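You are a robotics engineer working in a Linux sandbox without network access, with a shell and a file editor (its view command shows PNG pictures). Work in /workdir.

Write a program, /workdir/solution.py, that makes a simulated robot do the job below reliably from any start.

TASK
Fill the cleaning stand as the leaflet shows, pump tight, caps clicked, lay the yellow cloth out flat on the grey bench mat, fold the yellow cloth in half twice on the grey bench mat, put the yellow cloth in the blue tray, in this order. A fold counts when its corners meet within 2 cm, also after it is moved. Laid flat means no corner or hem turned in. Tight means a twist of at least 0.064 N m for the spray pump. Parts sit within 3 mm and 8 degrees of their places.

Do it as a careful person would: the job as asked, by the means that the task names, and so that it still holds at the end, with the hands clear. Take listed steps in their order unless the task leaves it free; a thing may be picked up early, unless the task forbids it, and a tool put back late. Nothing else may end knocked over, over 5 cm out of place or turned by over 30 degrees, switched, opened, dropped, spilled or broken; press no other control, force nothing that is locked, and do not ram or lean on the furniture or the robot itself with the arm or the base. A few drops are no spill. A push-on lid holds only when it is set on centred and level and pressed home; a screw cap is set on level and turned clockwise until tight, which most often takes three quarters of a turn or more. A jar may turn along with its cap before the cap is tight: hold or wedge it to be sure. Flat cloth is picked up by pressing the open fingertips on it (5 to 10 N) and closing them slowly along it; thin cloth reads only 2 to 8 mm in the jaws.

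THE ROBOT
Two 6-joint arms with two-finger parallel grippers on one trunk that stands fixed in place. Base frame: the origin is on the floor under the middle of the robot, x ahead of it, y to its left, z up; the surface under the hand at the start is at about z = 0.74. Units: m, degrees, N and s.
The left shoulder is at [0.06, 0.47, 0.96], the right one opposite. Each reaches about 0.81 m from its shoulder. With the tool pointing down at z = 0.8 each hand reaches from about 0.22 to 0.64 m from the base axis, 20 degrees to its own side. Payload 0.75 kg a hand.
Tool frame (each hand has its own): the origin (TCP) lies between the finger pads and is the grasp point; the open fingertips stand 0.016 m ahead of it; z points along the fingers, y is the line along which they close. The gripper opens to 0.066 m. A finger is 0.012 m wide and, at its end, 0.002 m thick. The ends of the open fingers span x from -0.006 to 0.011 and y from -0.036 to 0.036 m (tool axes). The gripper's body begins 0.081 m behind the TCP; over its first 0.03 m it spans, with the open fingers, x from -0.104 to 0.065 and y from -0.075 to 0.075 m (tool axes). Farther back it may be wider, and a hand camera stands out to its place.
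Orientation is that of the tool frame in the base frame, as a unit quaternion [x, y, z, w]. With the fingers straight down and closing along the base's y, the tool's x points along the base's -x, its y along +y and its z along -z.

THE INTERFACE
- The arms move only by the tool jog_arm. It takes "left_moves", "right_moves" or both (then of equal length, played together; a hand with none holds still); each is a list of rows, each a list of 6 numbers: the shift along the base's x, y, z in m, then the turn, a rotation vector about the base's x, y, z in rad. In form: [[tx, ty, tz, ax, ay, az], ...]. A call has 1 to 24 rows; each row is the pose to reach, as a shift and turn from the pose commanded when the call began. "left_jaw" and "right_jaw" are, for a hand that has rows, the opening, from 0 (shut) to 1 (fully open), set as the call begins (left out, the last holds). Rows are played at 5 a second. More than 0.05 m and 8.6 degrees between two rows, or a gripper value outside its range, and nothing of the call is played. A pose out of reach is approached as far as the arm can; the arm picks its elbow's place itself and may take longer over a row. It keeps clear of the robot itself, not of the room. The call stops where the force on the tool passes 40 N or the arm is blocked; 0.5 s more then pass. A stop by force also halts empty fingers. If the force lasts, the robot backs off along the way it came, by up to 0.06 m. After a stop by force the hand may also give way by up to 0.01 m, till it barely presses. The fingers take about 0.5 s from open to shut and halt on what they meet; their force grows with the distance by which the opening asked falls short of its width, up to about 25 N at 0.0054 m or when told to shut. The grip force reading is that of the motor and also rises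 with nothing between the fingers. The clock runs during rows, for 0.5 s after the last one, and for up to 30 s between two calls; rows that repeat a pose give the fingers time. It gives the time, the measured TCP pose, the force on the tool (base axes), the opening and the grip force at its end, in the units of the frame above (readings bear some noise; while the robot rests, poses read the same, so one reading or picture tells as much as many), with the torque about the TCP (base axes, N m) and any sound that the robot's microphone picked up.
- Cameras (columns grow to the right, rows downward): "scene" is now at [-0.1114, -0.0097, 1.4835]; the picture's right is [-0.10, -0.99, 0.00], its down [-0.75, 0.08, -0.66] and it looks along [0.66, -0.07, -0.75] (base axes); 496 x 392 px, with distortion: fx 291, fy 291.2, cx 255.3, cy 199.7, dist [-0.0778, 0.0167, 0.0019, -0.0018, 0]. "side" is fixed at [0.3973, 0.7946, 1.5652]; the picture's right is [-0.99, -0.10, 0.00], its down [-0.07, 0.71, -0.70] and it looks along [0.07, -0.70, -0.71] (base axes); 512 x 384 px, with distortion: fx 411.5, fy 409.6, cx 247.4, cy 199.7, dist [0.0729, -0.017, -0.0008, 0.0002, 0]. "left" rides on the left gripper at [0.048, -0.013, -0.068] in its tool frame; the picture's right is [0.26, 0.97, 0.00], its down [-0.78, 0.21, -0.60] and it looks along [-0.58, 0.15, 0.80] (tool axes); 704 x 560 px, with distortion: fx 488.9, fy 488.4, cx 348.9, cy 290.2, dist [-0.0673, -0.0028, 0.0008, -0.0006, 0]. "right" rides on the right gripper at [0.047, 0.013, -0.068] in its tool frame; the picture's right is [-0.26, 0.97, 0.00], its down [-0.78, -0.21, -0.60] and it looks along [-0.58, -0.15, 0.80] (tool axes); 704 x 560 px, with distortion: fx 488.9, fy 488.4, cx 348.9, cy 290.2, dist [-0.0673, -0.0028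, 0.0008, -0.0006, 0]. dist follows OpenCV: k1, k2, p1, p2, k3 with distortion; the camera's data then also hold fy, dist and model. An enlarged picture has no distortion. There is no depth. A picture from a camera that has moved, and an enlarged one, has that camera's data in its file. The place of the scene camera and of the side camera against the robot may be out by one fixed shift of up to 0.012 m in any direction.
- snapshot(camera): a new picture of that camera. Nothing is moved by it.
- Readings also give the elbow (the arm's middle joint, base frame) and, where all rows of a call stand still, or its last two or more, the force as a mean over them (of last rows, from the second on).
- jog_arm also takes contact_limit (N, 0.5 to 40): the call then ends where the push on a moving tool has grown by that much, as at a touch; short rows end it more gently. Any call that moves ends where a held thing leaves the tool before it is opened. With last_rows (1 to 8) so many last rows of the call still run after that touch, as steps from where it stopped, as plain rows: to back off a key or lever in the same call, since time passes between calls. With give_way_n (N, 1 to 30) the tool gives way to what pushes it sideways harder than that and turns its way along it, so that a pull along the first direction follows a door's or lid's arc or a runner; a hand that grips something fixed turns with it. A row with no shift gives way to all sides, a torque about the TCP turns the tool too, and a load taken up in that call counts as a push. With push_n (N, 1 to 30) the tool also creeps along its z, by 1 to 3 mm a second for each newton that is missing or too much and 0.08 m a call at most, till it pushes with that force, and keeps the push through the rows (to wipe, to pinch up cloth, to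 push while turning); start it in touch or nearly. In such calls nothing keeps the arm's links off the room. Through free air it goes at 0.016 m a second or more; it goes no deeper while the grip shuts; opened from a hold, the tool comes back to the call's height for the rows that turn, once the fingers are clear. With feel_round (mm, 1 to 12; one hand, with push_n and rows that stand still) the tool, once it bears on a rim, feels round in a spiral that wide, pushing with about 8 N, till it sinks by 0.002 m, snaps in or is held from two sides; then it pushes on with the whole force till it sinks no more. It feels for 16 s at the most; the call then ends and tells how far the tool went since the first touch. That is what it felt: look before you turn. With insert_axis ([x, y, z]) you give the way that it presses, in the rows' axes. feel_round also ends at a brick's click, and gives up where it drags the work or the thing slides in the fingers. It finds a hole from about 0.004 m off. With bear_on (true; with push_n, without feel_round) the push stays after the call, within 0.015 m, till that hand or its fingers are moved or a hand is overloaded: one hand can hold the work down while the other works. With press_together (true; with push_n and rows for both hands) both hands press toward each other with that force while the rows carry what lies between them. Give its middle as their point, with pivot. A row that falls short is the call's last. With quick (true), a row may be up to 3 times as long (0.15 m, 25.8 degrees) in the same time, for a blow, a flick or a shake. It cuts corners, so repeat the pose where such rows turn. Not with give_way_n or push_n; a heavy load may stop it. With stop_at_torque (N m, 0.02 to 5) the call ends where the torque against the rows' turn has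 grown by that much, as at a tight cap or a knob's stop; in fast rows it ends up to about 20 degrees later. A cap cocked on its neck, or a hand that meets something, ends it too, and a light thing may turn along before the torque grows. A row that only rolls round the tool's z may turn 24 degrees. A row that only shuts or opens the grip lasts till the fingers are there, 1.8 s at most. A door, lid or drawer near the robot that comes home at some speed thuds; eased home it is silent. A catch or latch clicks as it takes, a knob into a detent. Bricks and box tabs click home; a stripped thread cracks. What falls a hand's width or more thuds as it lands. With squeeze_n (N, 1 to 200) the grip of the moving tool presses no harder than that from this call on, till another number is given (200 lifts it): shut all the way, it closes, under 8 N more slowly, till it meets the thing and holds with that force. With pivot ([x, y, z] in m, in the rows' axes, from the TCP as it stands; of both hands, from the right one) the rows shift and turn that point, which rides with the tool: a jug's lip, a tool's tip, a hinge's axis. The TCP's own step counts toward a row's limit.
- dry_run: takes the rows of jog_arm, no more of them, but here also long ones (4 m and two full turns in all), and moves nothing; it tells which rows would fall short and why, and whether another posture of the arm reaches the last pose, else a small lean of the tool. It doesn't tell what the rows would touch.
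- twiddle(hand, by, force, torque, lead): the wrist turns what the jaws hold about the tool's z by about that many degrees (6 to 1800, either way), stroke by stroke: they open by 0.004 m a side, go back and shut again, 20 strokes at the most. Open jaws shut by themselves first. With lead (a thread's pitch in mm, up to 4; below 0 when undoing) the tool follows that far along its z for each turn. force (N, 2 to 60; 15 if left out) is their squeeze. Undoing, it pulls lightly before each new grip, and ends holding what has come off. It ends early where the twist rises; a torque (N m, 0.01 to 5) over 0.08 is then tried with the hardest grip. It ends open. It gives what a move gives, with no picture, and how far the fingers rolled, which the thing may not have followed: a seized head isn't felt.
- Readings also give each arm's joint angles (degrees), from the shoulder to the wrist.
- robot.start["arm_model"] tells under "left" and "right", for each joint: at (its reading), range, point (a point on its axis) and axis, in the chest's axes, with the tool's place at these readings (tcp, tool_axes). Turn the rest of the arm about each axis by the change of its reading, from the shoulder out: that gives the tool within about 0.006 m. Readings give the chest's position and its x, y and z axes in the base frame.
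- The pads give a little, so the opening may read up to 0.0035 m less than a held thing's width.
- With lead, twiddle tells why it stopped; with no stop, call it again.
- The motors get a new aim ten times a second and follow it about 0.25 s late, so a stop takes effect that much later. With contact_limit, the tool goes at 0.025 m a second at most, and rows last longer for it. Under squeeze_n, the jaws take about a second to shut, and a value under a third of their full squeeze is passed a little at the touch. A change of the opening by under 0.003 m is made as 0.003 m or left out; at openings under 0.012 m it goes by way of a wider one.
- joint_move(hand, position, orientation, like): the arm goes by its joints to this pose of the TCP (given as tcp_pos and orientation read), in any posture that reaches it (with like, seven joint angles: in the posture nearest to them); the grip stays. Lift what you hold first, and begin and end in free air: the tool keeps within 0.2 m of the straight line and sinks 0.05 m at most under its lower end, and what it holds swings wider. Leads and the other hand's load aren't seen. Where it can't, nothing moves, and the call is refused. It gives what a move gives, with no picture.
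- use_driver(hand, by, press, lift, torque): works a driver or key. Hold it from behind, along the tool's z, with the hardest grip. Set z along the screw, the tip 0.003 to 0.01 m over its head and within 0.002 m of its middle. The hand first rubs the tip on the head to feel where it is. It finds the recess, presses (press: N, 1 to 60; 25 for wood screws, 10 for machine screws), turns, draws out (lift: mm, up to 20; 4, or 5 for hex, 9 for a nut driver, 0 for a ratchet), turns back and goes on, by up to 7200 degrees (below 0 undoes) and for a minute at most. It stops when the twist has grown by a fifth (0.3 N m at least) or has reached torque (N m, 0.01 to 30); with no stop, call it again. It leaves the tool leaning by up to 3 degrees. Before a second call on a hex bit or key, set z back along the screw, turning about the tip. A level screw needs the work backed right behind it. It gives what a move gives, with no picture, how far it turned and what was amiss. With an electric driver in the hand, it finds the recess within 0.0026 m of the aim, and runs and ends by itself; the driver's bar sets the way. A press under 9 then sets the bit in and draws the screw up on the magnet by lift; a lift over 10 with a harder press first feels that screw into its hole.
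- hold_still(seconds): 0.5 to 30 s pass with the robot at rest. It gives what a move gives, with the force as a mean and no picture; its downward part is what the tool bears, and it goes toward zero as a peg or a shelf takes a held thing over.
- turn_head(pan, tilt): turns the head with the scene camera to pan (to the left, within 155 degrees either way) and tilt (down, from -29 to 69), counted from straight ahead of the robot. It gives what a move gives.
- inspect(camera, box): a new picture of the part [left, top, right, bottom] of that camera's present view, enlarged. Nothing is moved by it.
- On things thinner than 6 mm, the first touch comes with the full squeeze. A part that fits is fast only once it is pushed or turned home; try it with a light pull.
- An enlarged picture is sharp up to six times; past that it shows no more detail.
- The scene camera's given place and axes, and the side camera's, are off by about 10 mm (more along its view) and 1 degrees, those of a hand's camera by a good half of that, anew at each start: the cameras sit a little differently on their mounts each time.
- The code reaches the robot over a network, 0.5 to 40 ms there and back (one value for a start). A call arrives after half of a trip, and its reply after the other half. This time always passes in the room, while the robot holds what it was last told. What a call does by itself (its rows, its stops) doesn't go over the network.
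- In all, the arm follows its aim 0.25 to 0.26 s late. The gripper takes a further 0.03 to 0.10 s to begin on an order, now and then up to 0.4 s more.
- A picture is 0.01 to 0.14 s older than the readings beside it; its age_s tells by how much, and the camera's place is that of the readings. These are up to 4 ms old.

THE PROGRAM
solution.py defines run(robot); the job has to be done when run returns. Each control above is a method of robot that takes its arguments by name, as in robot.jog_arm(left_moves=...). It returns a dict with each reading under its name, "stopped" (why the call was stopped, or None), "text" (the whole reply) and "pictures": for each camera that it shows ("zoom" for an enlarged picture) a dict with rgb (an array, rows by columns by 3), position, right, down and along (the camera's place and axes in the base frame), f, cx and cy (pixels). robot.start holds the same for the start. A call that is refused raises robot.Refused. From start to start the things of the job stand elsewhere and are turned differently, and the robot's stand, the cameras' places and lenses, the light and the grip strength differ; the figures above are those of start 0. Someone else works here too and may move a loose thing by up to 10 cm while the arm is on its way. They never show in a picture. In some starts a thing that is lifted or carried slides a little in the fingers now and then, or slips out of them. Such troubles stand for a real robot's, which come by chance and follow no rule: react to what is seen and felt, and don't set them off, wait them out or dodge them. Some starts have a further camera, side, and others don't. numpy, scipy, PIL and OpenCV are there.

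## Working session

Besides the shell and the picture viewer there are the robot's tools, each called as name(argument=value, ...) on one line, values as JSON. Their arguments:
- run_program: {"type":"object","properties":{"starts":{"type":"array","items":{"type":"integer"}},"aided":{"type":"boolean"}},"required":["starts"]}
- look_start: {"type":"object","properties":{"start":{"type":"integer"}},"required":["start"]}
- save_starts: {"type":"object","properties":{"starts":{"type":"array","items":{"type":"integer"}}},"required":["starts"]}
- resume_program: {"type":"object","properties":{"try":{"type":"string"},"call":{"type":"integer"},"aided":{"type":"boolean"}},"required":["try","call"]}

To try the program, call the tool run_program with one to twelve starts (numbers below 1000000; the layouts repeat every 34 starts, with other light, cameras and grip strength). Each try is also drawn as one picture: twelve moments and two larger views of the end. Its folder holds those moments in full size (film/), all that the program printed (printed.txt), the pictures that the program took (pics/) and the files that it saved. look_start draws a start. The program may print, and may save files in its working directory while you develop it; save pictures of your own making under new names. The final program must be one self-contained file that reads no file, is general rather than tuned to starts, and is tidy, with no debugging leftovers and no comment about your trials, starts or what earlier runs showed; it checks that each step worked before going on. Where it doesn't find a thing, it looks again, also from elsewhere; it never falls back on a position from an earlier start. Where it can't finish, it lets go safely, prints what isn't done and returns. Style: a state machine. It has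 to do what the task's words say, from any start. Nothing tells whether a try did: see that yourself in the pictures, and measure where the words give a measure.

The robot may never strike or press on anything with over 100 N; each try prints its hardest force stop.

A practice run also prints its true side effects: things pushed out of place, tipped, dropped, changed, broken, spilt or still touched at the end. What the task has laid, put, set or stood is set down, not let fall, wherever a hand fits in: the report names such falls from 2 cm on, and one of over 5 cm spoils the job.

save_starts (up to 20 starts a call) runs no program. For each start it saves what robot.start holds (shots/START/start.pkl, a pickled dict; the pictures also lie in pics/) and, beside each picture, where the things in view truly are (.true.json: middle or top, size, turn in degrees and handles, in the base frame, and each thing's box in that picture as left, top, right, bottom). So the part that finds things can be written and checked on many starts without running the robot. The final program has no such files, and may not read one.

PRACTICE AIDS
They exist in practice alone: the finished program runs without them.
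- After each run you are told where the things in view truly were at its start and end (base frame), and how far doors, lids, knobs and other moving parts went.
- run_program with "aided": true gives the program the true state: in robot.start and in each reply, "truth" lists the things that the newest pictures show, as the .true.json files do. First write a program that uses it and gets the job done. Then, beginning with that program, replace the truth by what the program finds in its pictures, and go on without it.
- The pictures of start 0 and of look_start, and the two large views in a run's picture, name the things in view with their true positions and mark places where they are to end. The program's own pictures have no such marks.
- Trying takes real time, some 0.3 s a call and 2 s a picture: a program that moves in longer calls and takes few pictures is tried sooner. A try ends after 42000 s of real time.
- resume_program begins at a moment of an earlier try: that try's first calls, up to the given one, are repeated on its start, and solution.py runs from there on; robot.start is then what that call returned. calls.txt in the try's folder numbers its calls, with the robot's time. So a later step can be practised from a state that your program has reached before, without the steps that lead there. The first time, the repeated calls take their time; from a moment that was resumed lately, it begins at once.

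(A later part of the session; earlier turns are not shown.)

run_program(starts=[44,59,37,34,39,56,48,65], aided=true)

```text
start 44: the program ran to its end; ended at 1402 s after 1011 calls; force stops 1, the hardest at 40 N; side effects: none; picture: runs/015_start44/film.png
truly, at the start (base frame, m): spray bottle middle [0.407, -0.151, 0.781], turned 90.0 degrees; swab tube middle [0.346, -0.009, 0.778], turned 175.0 degrees; dust blower middle [0.291, -0.055, 0.799], turned -78.0 degrees; dust brush middle [0.319, 0.206, 0.799], turned -103.0 degrees; spray pump middle [0.513, 0.239, 0.753], turned -179.0 degrees; blue cap middle [0.531, -0.099, 0.751], turned 111.0 degrees; green cap middle [0.401, 0.222, 0.748], turned 126.0 degrees; yellow cloth middle [0.481, -0.236, 0.761], its own corners [[0.46, -0.155, 0.743], [0.509, -0.239, 0.743], [0.593, -0.323, 0.751], [0.371, -0.202, 0.746]], 24% lying open; grey bench mat top [0.595, -0.17, 0.74], turned -90.0 degrees; care tray top [0.445, -0.482, 0.744], turned -90.0 degrees; drilled block middle [0.312, 0.176, 0.772], turned -103.0 degrees; blue tray middle [0.445, -0.482, 0.751], turned -90.0 degrees; leaflet middle [0.705, -0.081, 0.873], turned -90.0 degrees
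truly, at the end (base frame, m): spray bottle middle [0.549, 0.157, 0.786], turned -70.0 degrees; swab tube middle [0.549, 0.073, 0.783], turned -117.0 degrees; dust blower middle [0.548, 0.027, 0.804], turned 158.0 degrees; dust brush middle [0.549, 0.109, 0.8], turned -140.0 degrees; spray pump middle [0.549, 0.157, 0.803], turned -104.0 degrees; blue cap middle [0.549, 0.157, 0.841], turned 123.0 degrees; green cap middle [0.549, 0.073, 0.819], turned 85.0 degrees; yellow cloth middle [0.445, -0.468, 0.756], its own corners [[0.525, -0.517, 0.763], [0.512, -0.534, 0.765], [0.524, -0.538, 0.747], [0.522, -0.526, 0.756]], 27% lying open; grey bench mat top [0.595, -0.17, 0.74], turned -90.0 degrees; care tray top [0.445, -0.482, 0.744], turned -90.0 degrees; press bar middle [0.313, 0.695, 0.756], turned -90.0 degrees; thumb nut middle [0.385, 0.607, 0.751], turned -90.0 degrees; phone frame middle [0.345, 0.445, 0.756], turned -90.0 degrees; press parts board middle [0.353, 0.695, 0.746], turned -90.0 degrees; blue tray middle [0.445, -0.482, 0.751], turned -90.0 degrees; press pad middle [0.385, 0.757, 0.754], turned -90.0 degrees

start 59: the program ran to its end; ended at 1843 s after 1299 calls; force stops 2, the hardest at 40 N; side effects: none; picture: runs/015_start59/film.png
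truly, at the start (base frame, m): spray bottle middle [0.342, -0.159, 0.781], turned -93.0 degrees; swab tube middle [0.397, 0.064, 0.778], turned -70.0 degrees; dust blower middle [0.541, 0.229, 0.799], turned 0.0 degrees; dust brush middle [0.319, 0.132, 0.799], turned -105.0 degrees; spray pump middle [0.452, -0.044, 0.753], turned 70.0 degrees; blue cap middle [0.345, 0.218, 0.751], turned -48.0 degrees; green cap middle [0.399, 0.187, 0.748], turned 96.0 degrees; yellow cloth middle [0.413, -0.23, 0.761], its own corners [[0.39, -0.146, 0.743], [0.443, -0.23, 0.743], [0.531, -0.309, 0.747], [0.296, -0.206, 0.746]], 25% lying open; grey bench mat top [0.595, -0.22, 0.74], turned -90.0 degrees; care tray top [0.445, -0.532, 0.744], turned -90.0 degrees; drilled block middle [0.311, 0.103, 0.772], turned -105.0 degrees; blue tray middle [0.445, -0.532, 0.751], turned -90.0 degrees
truly, at the end (base frame, m): spray bottle middle [0.549, 0.107, 0.786], turned -102.0 degrees; swab tube middle [0.549, 0.023, 0.783], turned -70.0 degrees; dust blower middle [0.549, -0.023, 0.804], turned -42.0 degrees; dust brush middle [0.549, 0.059, 0.8], turned -126.0 degrees; spray pump middle [0.549, 0.107, 0.803], turned -173.0 degrees; blue cap middle [0.549, 0.107, 0.841], turned -36.0 degrees; green cap middle [0.549, 0.023, 0.819], turned -116.0 degrees; yellow cloth middle [0.398, -0.242, 0.743], its own corners [[0.55, -0.094, 0.743], [0.537, -0.389, 0.752], [0.252, -0.39, 0.747], [0.258, -0.098, 0.755]], 100% lying open; grey bench mat top [0.595, -0.22, 0.74], turned -90.0 degrees; care tray top [0.445, -0.532, 0.744], turned -90.0 degrees; press bar middle [0.313, 0.645, 0.756], turned -90.0 degrees; thumb nut middle [0.385, 0.557, 0.751], turned -90.0 degrees; press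 parts board middle [0.353, 0.645, 0.746], turned -90.0 degrees; phone frame middle [0.345, 0.395, 0.756], turned -90.0 degrees; blue tray middle [0.445, -0.532, 0.751], turned -90.0 degrees; press pad middle [0.385, 0.707, 0.754], turned -90.0 degrees

start 37: the program ran to its end; ended at 545 s after 408 calls; force stops 0; side effects: none; picture: runs/015_start37/film.png
truly, at the start (base frame, m): spray bottle middle [0.382, -0.014, 0.781], turned -131.0 degrees; swab tube middle [0.39, 0.378, 0.778], turned -170.0 degrees; dust blower middle [0.52, 0.348, 0.799], turned -173.0 degrees; dust brush middle [0.319, 0.265, 0.799], turned -104.0 degrees; spray pump middle [0.479, 0.242, 0.753], turned -81.0 degrees; blue cap middle [0.397, 0.231, 0.751], turned 74.0 degrees; green cap middle [0.325, 0.05, 0.748], turned -130.0 degrees; yellow cloth middle [0.517, -0.12, 0.759], its own corners [[0.489, -0.031, 0.743], [0.553, -0.105, 0.743], [0.608, -0.157, 0.767], [0.397, -0.114, 0.743]], 32% lying open; grey bench mat top [0.595, -0.07, 0.74], turned -90.0 degrees; care tray top [0.445, -0.382, 0.744], turned -90.0 degrees; drilled block middle [0.312, 0.236, 0.772], turned -104.0 degrees; blue tray middle [0.445, -0.382, 0.751], turned -90.0 degrees; leaflet middle [0.728, 0.143, 0.873], turned -93.0 degrees
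truly, at the end (base frame, m): spray bottle middle [0.549, 0.257, 0.786], turned -164.0 degrees; swab tube middle [0.549, 0.173, 0.783], turned 105.0 degrees; dust blower middle [0.55, 0.127, 0.804], turned -50.0 degrees; dust brush middle [0.549, 0.209, 0.8], turned -140.0 degrees; spray pump middle [0.549, 0.257, 0.803], turned 179.0 degrees; blue cap middle [0.549, 0.257, 0.841], turned 121.0 degrees; green cap middle [0.549, 0.173, 0.819], turned -145.0 degrees; yellow cloth middle [0.451, -0.379, 0.756], its own corners [[0.498, -0.455, 0.769], [0.525, -0.445, 0.747], [0.527, -0.451, 0.752], [0.526, -0.449, 0.765]], 27% lying open; grey bench mat top [0.595, -0.07, 0.74], turned -90.0 degrees; care tray top [0.445, -0.382, 0.744], turned -90.0 degrees; phone frame middle [0.345, 0.545, 0.756], turned -90.0 degrees; thumb nut middle [0.385, 0.707, 0.751], turned -90.0 degrees; glass back middle [0.45, 0.545, 0.753], turned -90.0 degrees; large parts board middle [0.464, 0.545, 0.746], turned -90.0 degrees; press bar middle [0.313, 0.795, 0.756], turned -90.0 degrees; blue tray middle [0.445, -0.382, 0.751], turned -90.0 degrees

start 34: the program ran to its end; ended at 474 s after 369 calls; force stops 0; side effects: none; picture: runs/015_start34/film.png
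truly, at the start (base frame, m): spray bottle middle [0.444, 0.331, 0.781], turned 1.0 degrees; swab tube middle [0.392, 0.038, 0.778], turned 0.0 degrees; dust blower middle [0.558, 0.402, 0.799], turned -60.0 degrees; dust brush middle [0.359, 0.371, 0.799], turned -86.0 degrees; spray pump middle [0.477, 0.188, 0.753], turned -121.0 degrees; blue cap middle [0.47, 0.114, 0.751], turned -141.0 degrees; green cap middle [0.431, 0.275, 0.748], turned 163.0 degrees; yellow cloth middle [0.461, -0.034, 0.759], its own corners [[0.427, 0.045, 0.743], [0.494, -0.033, 0.743], [0.574, -0.146, 0.743], [0.344, -0.047, 0.743]], 35% lying open; grey bench mat top [0.645, -0.02, 0.74], turned -90.0 degrees; care tray top [0.495, -0.332, 0.744], turned -90.0 degrees; drilled block middle [0.362, 0.341, 0.772], turned -86.0 degrees; blue tray middle [0.495, -0.332, 0.751], turned -90.0 degrees
truly, at the end (base frame, m): spray bottle middle [0.599, 0.307, 0.786], turned -1.0 degrees; swab tube middle [0.599, 0.223, 0.783], turned -35.0 degrees; dust blower middle [0.6, 0.176, 0.804], turned -15.0 degrees; dust brush middle [0.599, 0.259, 0.8], turned -147.0 degrees; spray pump middle [0.599, 0.307, 0.803], turned -138.0 degrees; blue cap middle [0.599, 0.307, 0.841], turned -107.0 degrees; green cap middle [0.599, 0.223, 0.819], turned 106.0 degrees; yellow cloth middle [0.492, -0.338, 0.756], its own corners [[0.55, -0.416, 0.771], [0.557, -0.408, 0.747], [0.563, -0.409, 0.754], [0.565, -0.412, 0.764]], 27% lying open; grey bench mat top [0.645, -0.02, 0.74], turned -90.0 degrees; care tray top [0.495, -0.332, 0.744], turned -90.0 degrees; phone frame middle [0.395, 0.595, 0.756], turned -90.0 degrees; drilled block middle [0.362, 0.341, 0.772], turned -86.0 degrees; glass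 back middle [0.5, 0.595, 0.753], turned -90.0 degrees; thumb nut middle [0.435, 0.757, 0.751], turned -90.0 degrees; large parts board middle [0.514, 0.595, 0.746], turned -90.0 degrees; press bar middle [0.363, 0.845, 0.756], turned -90.0 degrees

start 39: the program ran to its end; ended at 588 s after 433 calls; force stops 0; side effects: none; picture: runs/015_start39/film.png
truly, at the start (base frame, m): spray bottle middle [0.492, 0.138, 0.781], turned -24.0 degrees; swab tube middle [0.49, 0.33, 0.778], turned -118.0 degrees; dust blower middle [0.366, 0.1, 0.799], turned 122.0 degrees; dust brush middle [0.375, 0.348, 0.799], turned -60.0 degrees; spray pump middle [0.369, 0.214, 0.753], turned -164.0 degrees; blue cap middle [0.436, 0.428, 0.751], turned -172.0 degrees; green cap middle [0.289, -0.018, 0.748], turned 124.0 degrees; yellow cloth middle [0.54, -0.092, 0.759], its own corners [[0.506, 0.003, 0.743], [0.564, -0.082, 0.743], [0.663, -0.16, 0.743], [0.508, -0.087, 0.76]], 31% lying open; grey bench mat top [0.595, -0.02, 0.74], turned -90.0 degrees; care tray top [0.445, -0.332, 0.744], turned -90.0 degrees; drilled block middle [0.39, 0.322, 0.772], turned -60.0 degrees; blue tray middle [0.445, -0.332, 0.751], turned -90.0 degrees; leaflet middle [0.688, 0.2, 0.873], turned -101.0 degrees
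truly, at the end (base frame, m): spray bottle middle [0.549, 0.307, 0.786], turned 175.0 degrees; swab tube middle [0.549, 0.223, 0.783], turned -178.0 degrees; dust blower middle [0.549, 0.178, 0.804], turned 73.0 degrees; dust brush middle [0.549, 0.259, 0.8], turned -108.0 degrees; spray pump middle [0.549, 0.307, 0.803], turned -56.0 degrees; blue cap middle [0.549, 0.307, 0.841], turned 179.0 degrees; green cap middle [0.549, 0.223, 0.819], turned 115.0 degrees; yellow cloth middle [0.455, -0.337, 0.756], its own corners [[0.533, -0.404, 0.757], [0.535, -0.395, 0.772], [0.517, -0.402, 0.771], [0.529, -0.401, 0.751]], 27% lying open; grey bench mat top [0.595, -0.02, 0.74], turned -90.0 degrees; care tray top [0.445, -0.333, 0.744], turned -90.0 degrees; phone frame middle [0.345, 0.595, 0.756], turned -90.0 degrees; glass back middle [0.45, 0.595, 0.753], turned -90.0 degrees; large parts board middle [0.464, 0.595, 0.746], turned -90.0 degrees; thumb nut middle [0.385, 0.757, 0.751], turned -90.0 degrees; blue tray middle [0.445, -0.333, 0.751], turned -90.0 degrees; drilled block middle [0.39, 0.321, 0.772], turned -60.0 degrees

start 56: the program ran to its end; ended at 652 s after 486 calls; force stops 0; side effects: none; picture: runs/015_start56/film.png
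truly, at the start (base frame, m): spray bottle middle [0.304, -0.086, 0.781], turned -49.0 degrees; swab tube middle [0.452, 0.152, 0.778], turned 22.0 degrees; dust blower middle [0.505, 0.26, 0.799], turned -105.0 degrees; dust brush middle [0.316, 0.128, 0.799], turned -70.0 degrees; spray pump middle [0.422, 0.252, 0.753], turned 156.0 degrees; blue cap middle [0.419, 0.029, 0.751], turned -70.0 degrees; green cap middle [0.448, 0.096, 0.748], turned -102.0 degrees; yellow cloth middle [0.44, -0.216, 0.762], its own corners [[0.405, -0.138, 0.743], [0.47, -0.212, 0.743], [0.561, -0.274, 0.743], [0.322, -0.213, 0.746]], 24% lying open; grey bench mat top [0.595, -0.17, 0.74], turned -90.0 degrees; care tray top [0.445, -0.482, 0.744], turned -90.0 degrees; drilled block middle [0.327, 0.1, 0.772], turned -70.0 degrees
truly, at the end (base frame, m): spray bottle middle [0.549, 0.157, 0.786], turned 7.0 degrees; swab tube middle [0.549, 0.073, 0.783], turned -146.0 degrees; dust blower middle [0.549, 0.026, 0.804], turned -142.0 degrees; dust brush middle [0.549, 0.109, 0.8], turned -106.0 degrees; spray pump middle [0.549, 0.157, 0.803], turned -103.0 degrees; blue cap middle [0.549, 0.157, 0.841], turned -55.0 degrees; green cap middle [0.549, 0.073, 0.819], turned -129.0 degrees; yellow cloth middle [0.447, -0.478, 0.756], its own corners [[0.499, -0.544, 0.769], [0.51, -0.538, 0.763], [0.536, -0.537, 0.752], [0.533, -0.545, 0.747]], 29% lying open; grey bench mat top [0.595, -0.17, 0.74], turned -90.0 degrees; care tray top [0.445, -0.482, 0.744], turned -90.0 degrees; press bar middle [0.313, 0.695, 0.756], turned -90.0 degrees; thumb nut middle [0.385, 0.607, 0.751], turned -90.0 degrees; phone frame middle [0.345, 0.445, 0.756], turned -90.0 degrees; press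 parts board middle [0.353, 0.695, 0.746], turned -90.0 degrees; blue tray middle [0.445, -0.482, 0.751], turned -90.0 degrees; press pad middle [0.385, 0.757, 0.754], turned -90.0 degrees

start 48: the program ran to its end; ended at 645 s after 471 calls; force stops 0; side effects: none; picture: runs/015_start48/film.png
truly, at the start (base frame, m): spray bottle middle [0.361, 0.351, 0.781], turned -55.0 degrees; swab tube middle [0.46, 0.197, 0.778], turned -110.0 degrees; dust blower middle [0.478, 0.113, 0.799], turned -26.0 degrees; dust brush middle [0.324, 0.21, 0.799], turned -84.0 degrees; spray pump middle [0.402, 0.021, 0.753], turned -81.0 degrees; blue cap middle [0.464, 0.266, 0.751], turned 18.0 degrees; green cap middle [0.316, 0.015, 0.748], turned 34.0 degrees; yellow cloth middle [0.551, -0.121, 0.757], its own corners [[0.512, -0.031, 0.743], [0.583, -0.104, 0.743], [0.676, -0.196, 0.743], [0.519, -0.124, 0.754]], 34% lying open; grey bench mat top [0.595, -0.07, 0.74], turned -90.0 degrees; care tray top [0.445, -0.382, 0.744], turned -90.0 degrees; drilled block middle [0.327, 0.18, 0.772], turned -84.0 degrees; blue tray middle [0.445, -0.382, 0.751], turned -90.0 degrees
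truly, at the end (base frame, m): spray bottle middle [0.549, 0.257, 0.786], turned -76.0 degrees; swab tube middle [0.549, 0.173, 0.783], turned -170.0 degrees; dust blower middle [0.549, 0.127, 0.804], turned 60.0 degrees; dust brush middle [0.549, 0.209, 0.8], turned -107.0 degrees; spray pump middle [0.549, 0.257, 0.803], turned 65.0 degrees; blue cap middle [0.549, 0.257, 0.841], turned -41.0 degrees; green cap middle [0.549, 0.173, 0.819], turned 23.0 degrees; yellow cloth middle [0.447, -0.38, 0.757], its own corners [[0.533, -0.429, 0.757], [0.517, -0.449, 0.756], [0.521, -0.448, 0.747], [0.511, -0.448, 0.771]], 26% lying open; grey bench mat top [0.595, -0.07, 0.74], turned -90.0 degrees; care tray top [0.445, -0.382, 0.744], turned -90.0 degrees; phone frame middle [0.345, 0.545, 0.756], turned -90.0 degrees; thumb nut middle [0.385, 0.707, 0.751], turned -90.0 degrees; glass back middle [0.45, 0.545, 0.753], turned -90.0 degrees; press bar middle [0.313, 0.795, 0.756], turned -90.0 degrees; large parts board middle [0.464, 0.545, 0.746], turned -90.0 degrees; blue tray middle [0.445, -0.382, 0.751], turned -90.0 degrees

start 65: the program ran to its end; ended at 445 s after 325 calls; force stops 0; side effects: none; picture: runs/015_start65/film.png
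truly, at the start (base frame, m): spray bottle middle [0.494, 0.034, 0.781], turned 177.0 degrees; swab tube middle [0.372, 0.109, 0.778], turned 160.0 degrees; dust blower middle [0.502, 0.322, 0.799], turned 58.0 degrees; dust brush middle [0.327, 0.299, 0.799], turned -85.0 degrees; spray pump middle [0.433, 0.209, 0.753], turned 6.0 degrees; blue cap middle [0.397, 0.329, 0.751], turned -37.0 degrees; green cap middle [0.421, 0.131, 0.748], turned -14.0 degrees; yellow cloth middle [0.464, -0.092, 0.759], its own corners [[0.436, -0.003, 0.743], [0.5, -0.077, 0.743], [0.57, -0.137, 0.767], [0.344, -0.084, 0.743]], 31% lying open; grey bench mat top [0.595, -0.07, 0.74], turned -90.0 degrees; care tray top [0.445, -0.382, 0.744], turned -90.0 degrees; drilled block middle [0.33, 0.269, 0.772], turned -85.0 degrees; blue tray middle [0.445, -0.382, 0.751], turned -90.0 degrees
truly, at the end (base frame, m): spray bottle middle [0.549, 0.257, 0.786], turned -147.0 degrees; swab tube middle [0.549, 0.173, 0.783], turned 112.0 degrees; dust blower middle [0.548, 0.127, 0.804], turned 178.0 degrees; dust brush middle [0.549, 0.209, 0.8], turned -98.0 degrees; spray pump middle [0.591, 0.36, 0.757], turned -19.0 degrees; blue cap middle [0.397, 0.329, 0.751], turned -37.0 degrees; green cap middle [0.549, 0.173, 0.819], turned -45.0 degrees; yellow cloth middle [0.442, -0.381, 0.756], its own corners [[0.487, -0.462, 0.767], [0.515, -0.447, 0.748], [0.512, -0.451, 0.756], [0.518, -0.45, 0.762]], 27% lying open; grey bench mat top [0.595, -0.07, 0.74], turned -90.0 degrees; care tray top [0.445, -0.382, 0.744], turned -90.0 degrees; phone frame middle [0.345, 0.545, 0.756], turned -90.0 degrees; thumb nut middle [0.385, 0.707, 0.751], turned -90.0 degrees; glass back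 middle [0.45, 0.545, 0.753], turned -90.0 degrees; large parts board middle [0.464, 0.545, 0.746], turned -90.0 degrees; press bar middle [0.313, 0.795, 0.756], turned -90.0 degrees; blue tray middle [0.445, -0.382, 0.751], turned -90.0 degrees
```

```bash
cd /workdir; ls; ls runs | tail -12; wc -l parts/*; cp solution.py out/sol015.py
```

```text
dev
out
parts
parts_013
parts_014
parts_015
pics
runs
shots
solution.py
start0
014_start116
014_start124
014_start126
014_start127
015_start34
015_start37
015_start39
015_start44
015_start48
015_start56
015_start59
015_start65
   210 parts/p00_base.py
    66 parts/p10_kin.py
    80 parts/p20_body.py
   166 parts/p30_calib.py
    62 parts/p31_fingers.py
   201 parts/p40_arm.py
   258 parts/p50_shapes.py
   150 parts/p55_things.py
   192 parts/p60_see.py
   192 parts/p65_bench.py
   142 parts/p70_plan.py
    41 parts/p72_mover.py
   330 parts/p75_stand.py
    88 parts/p80_outline.py
   541 parts/p85_cloth.py
   191 parts/p90_job.py
  2910 total
```

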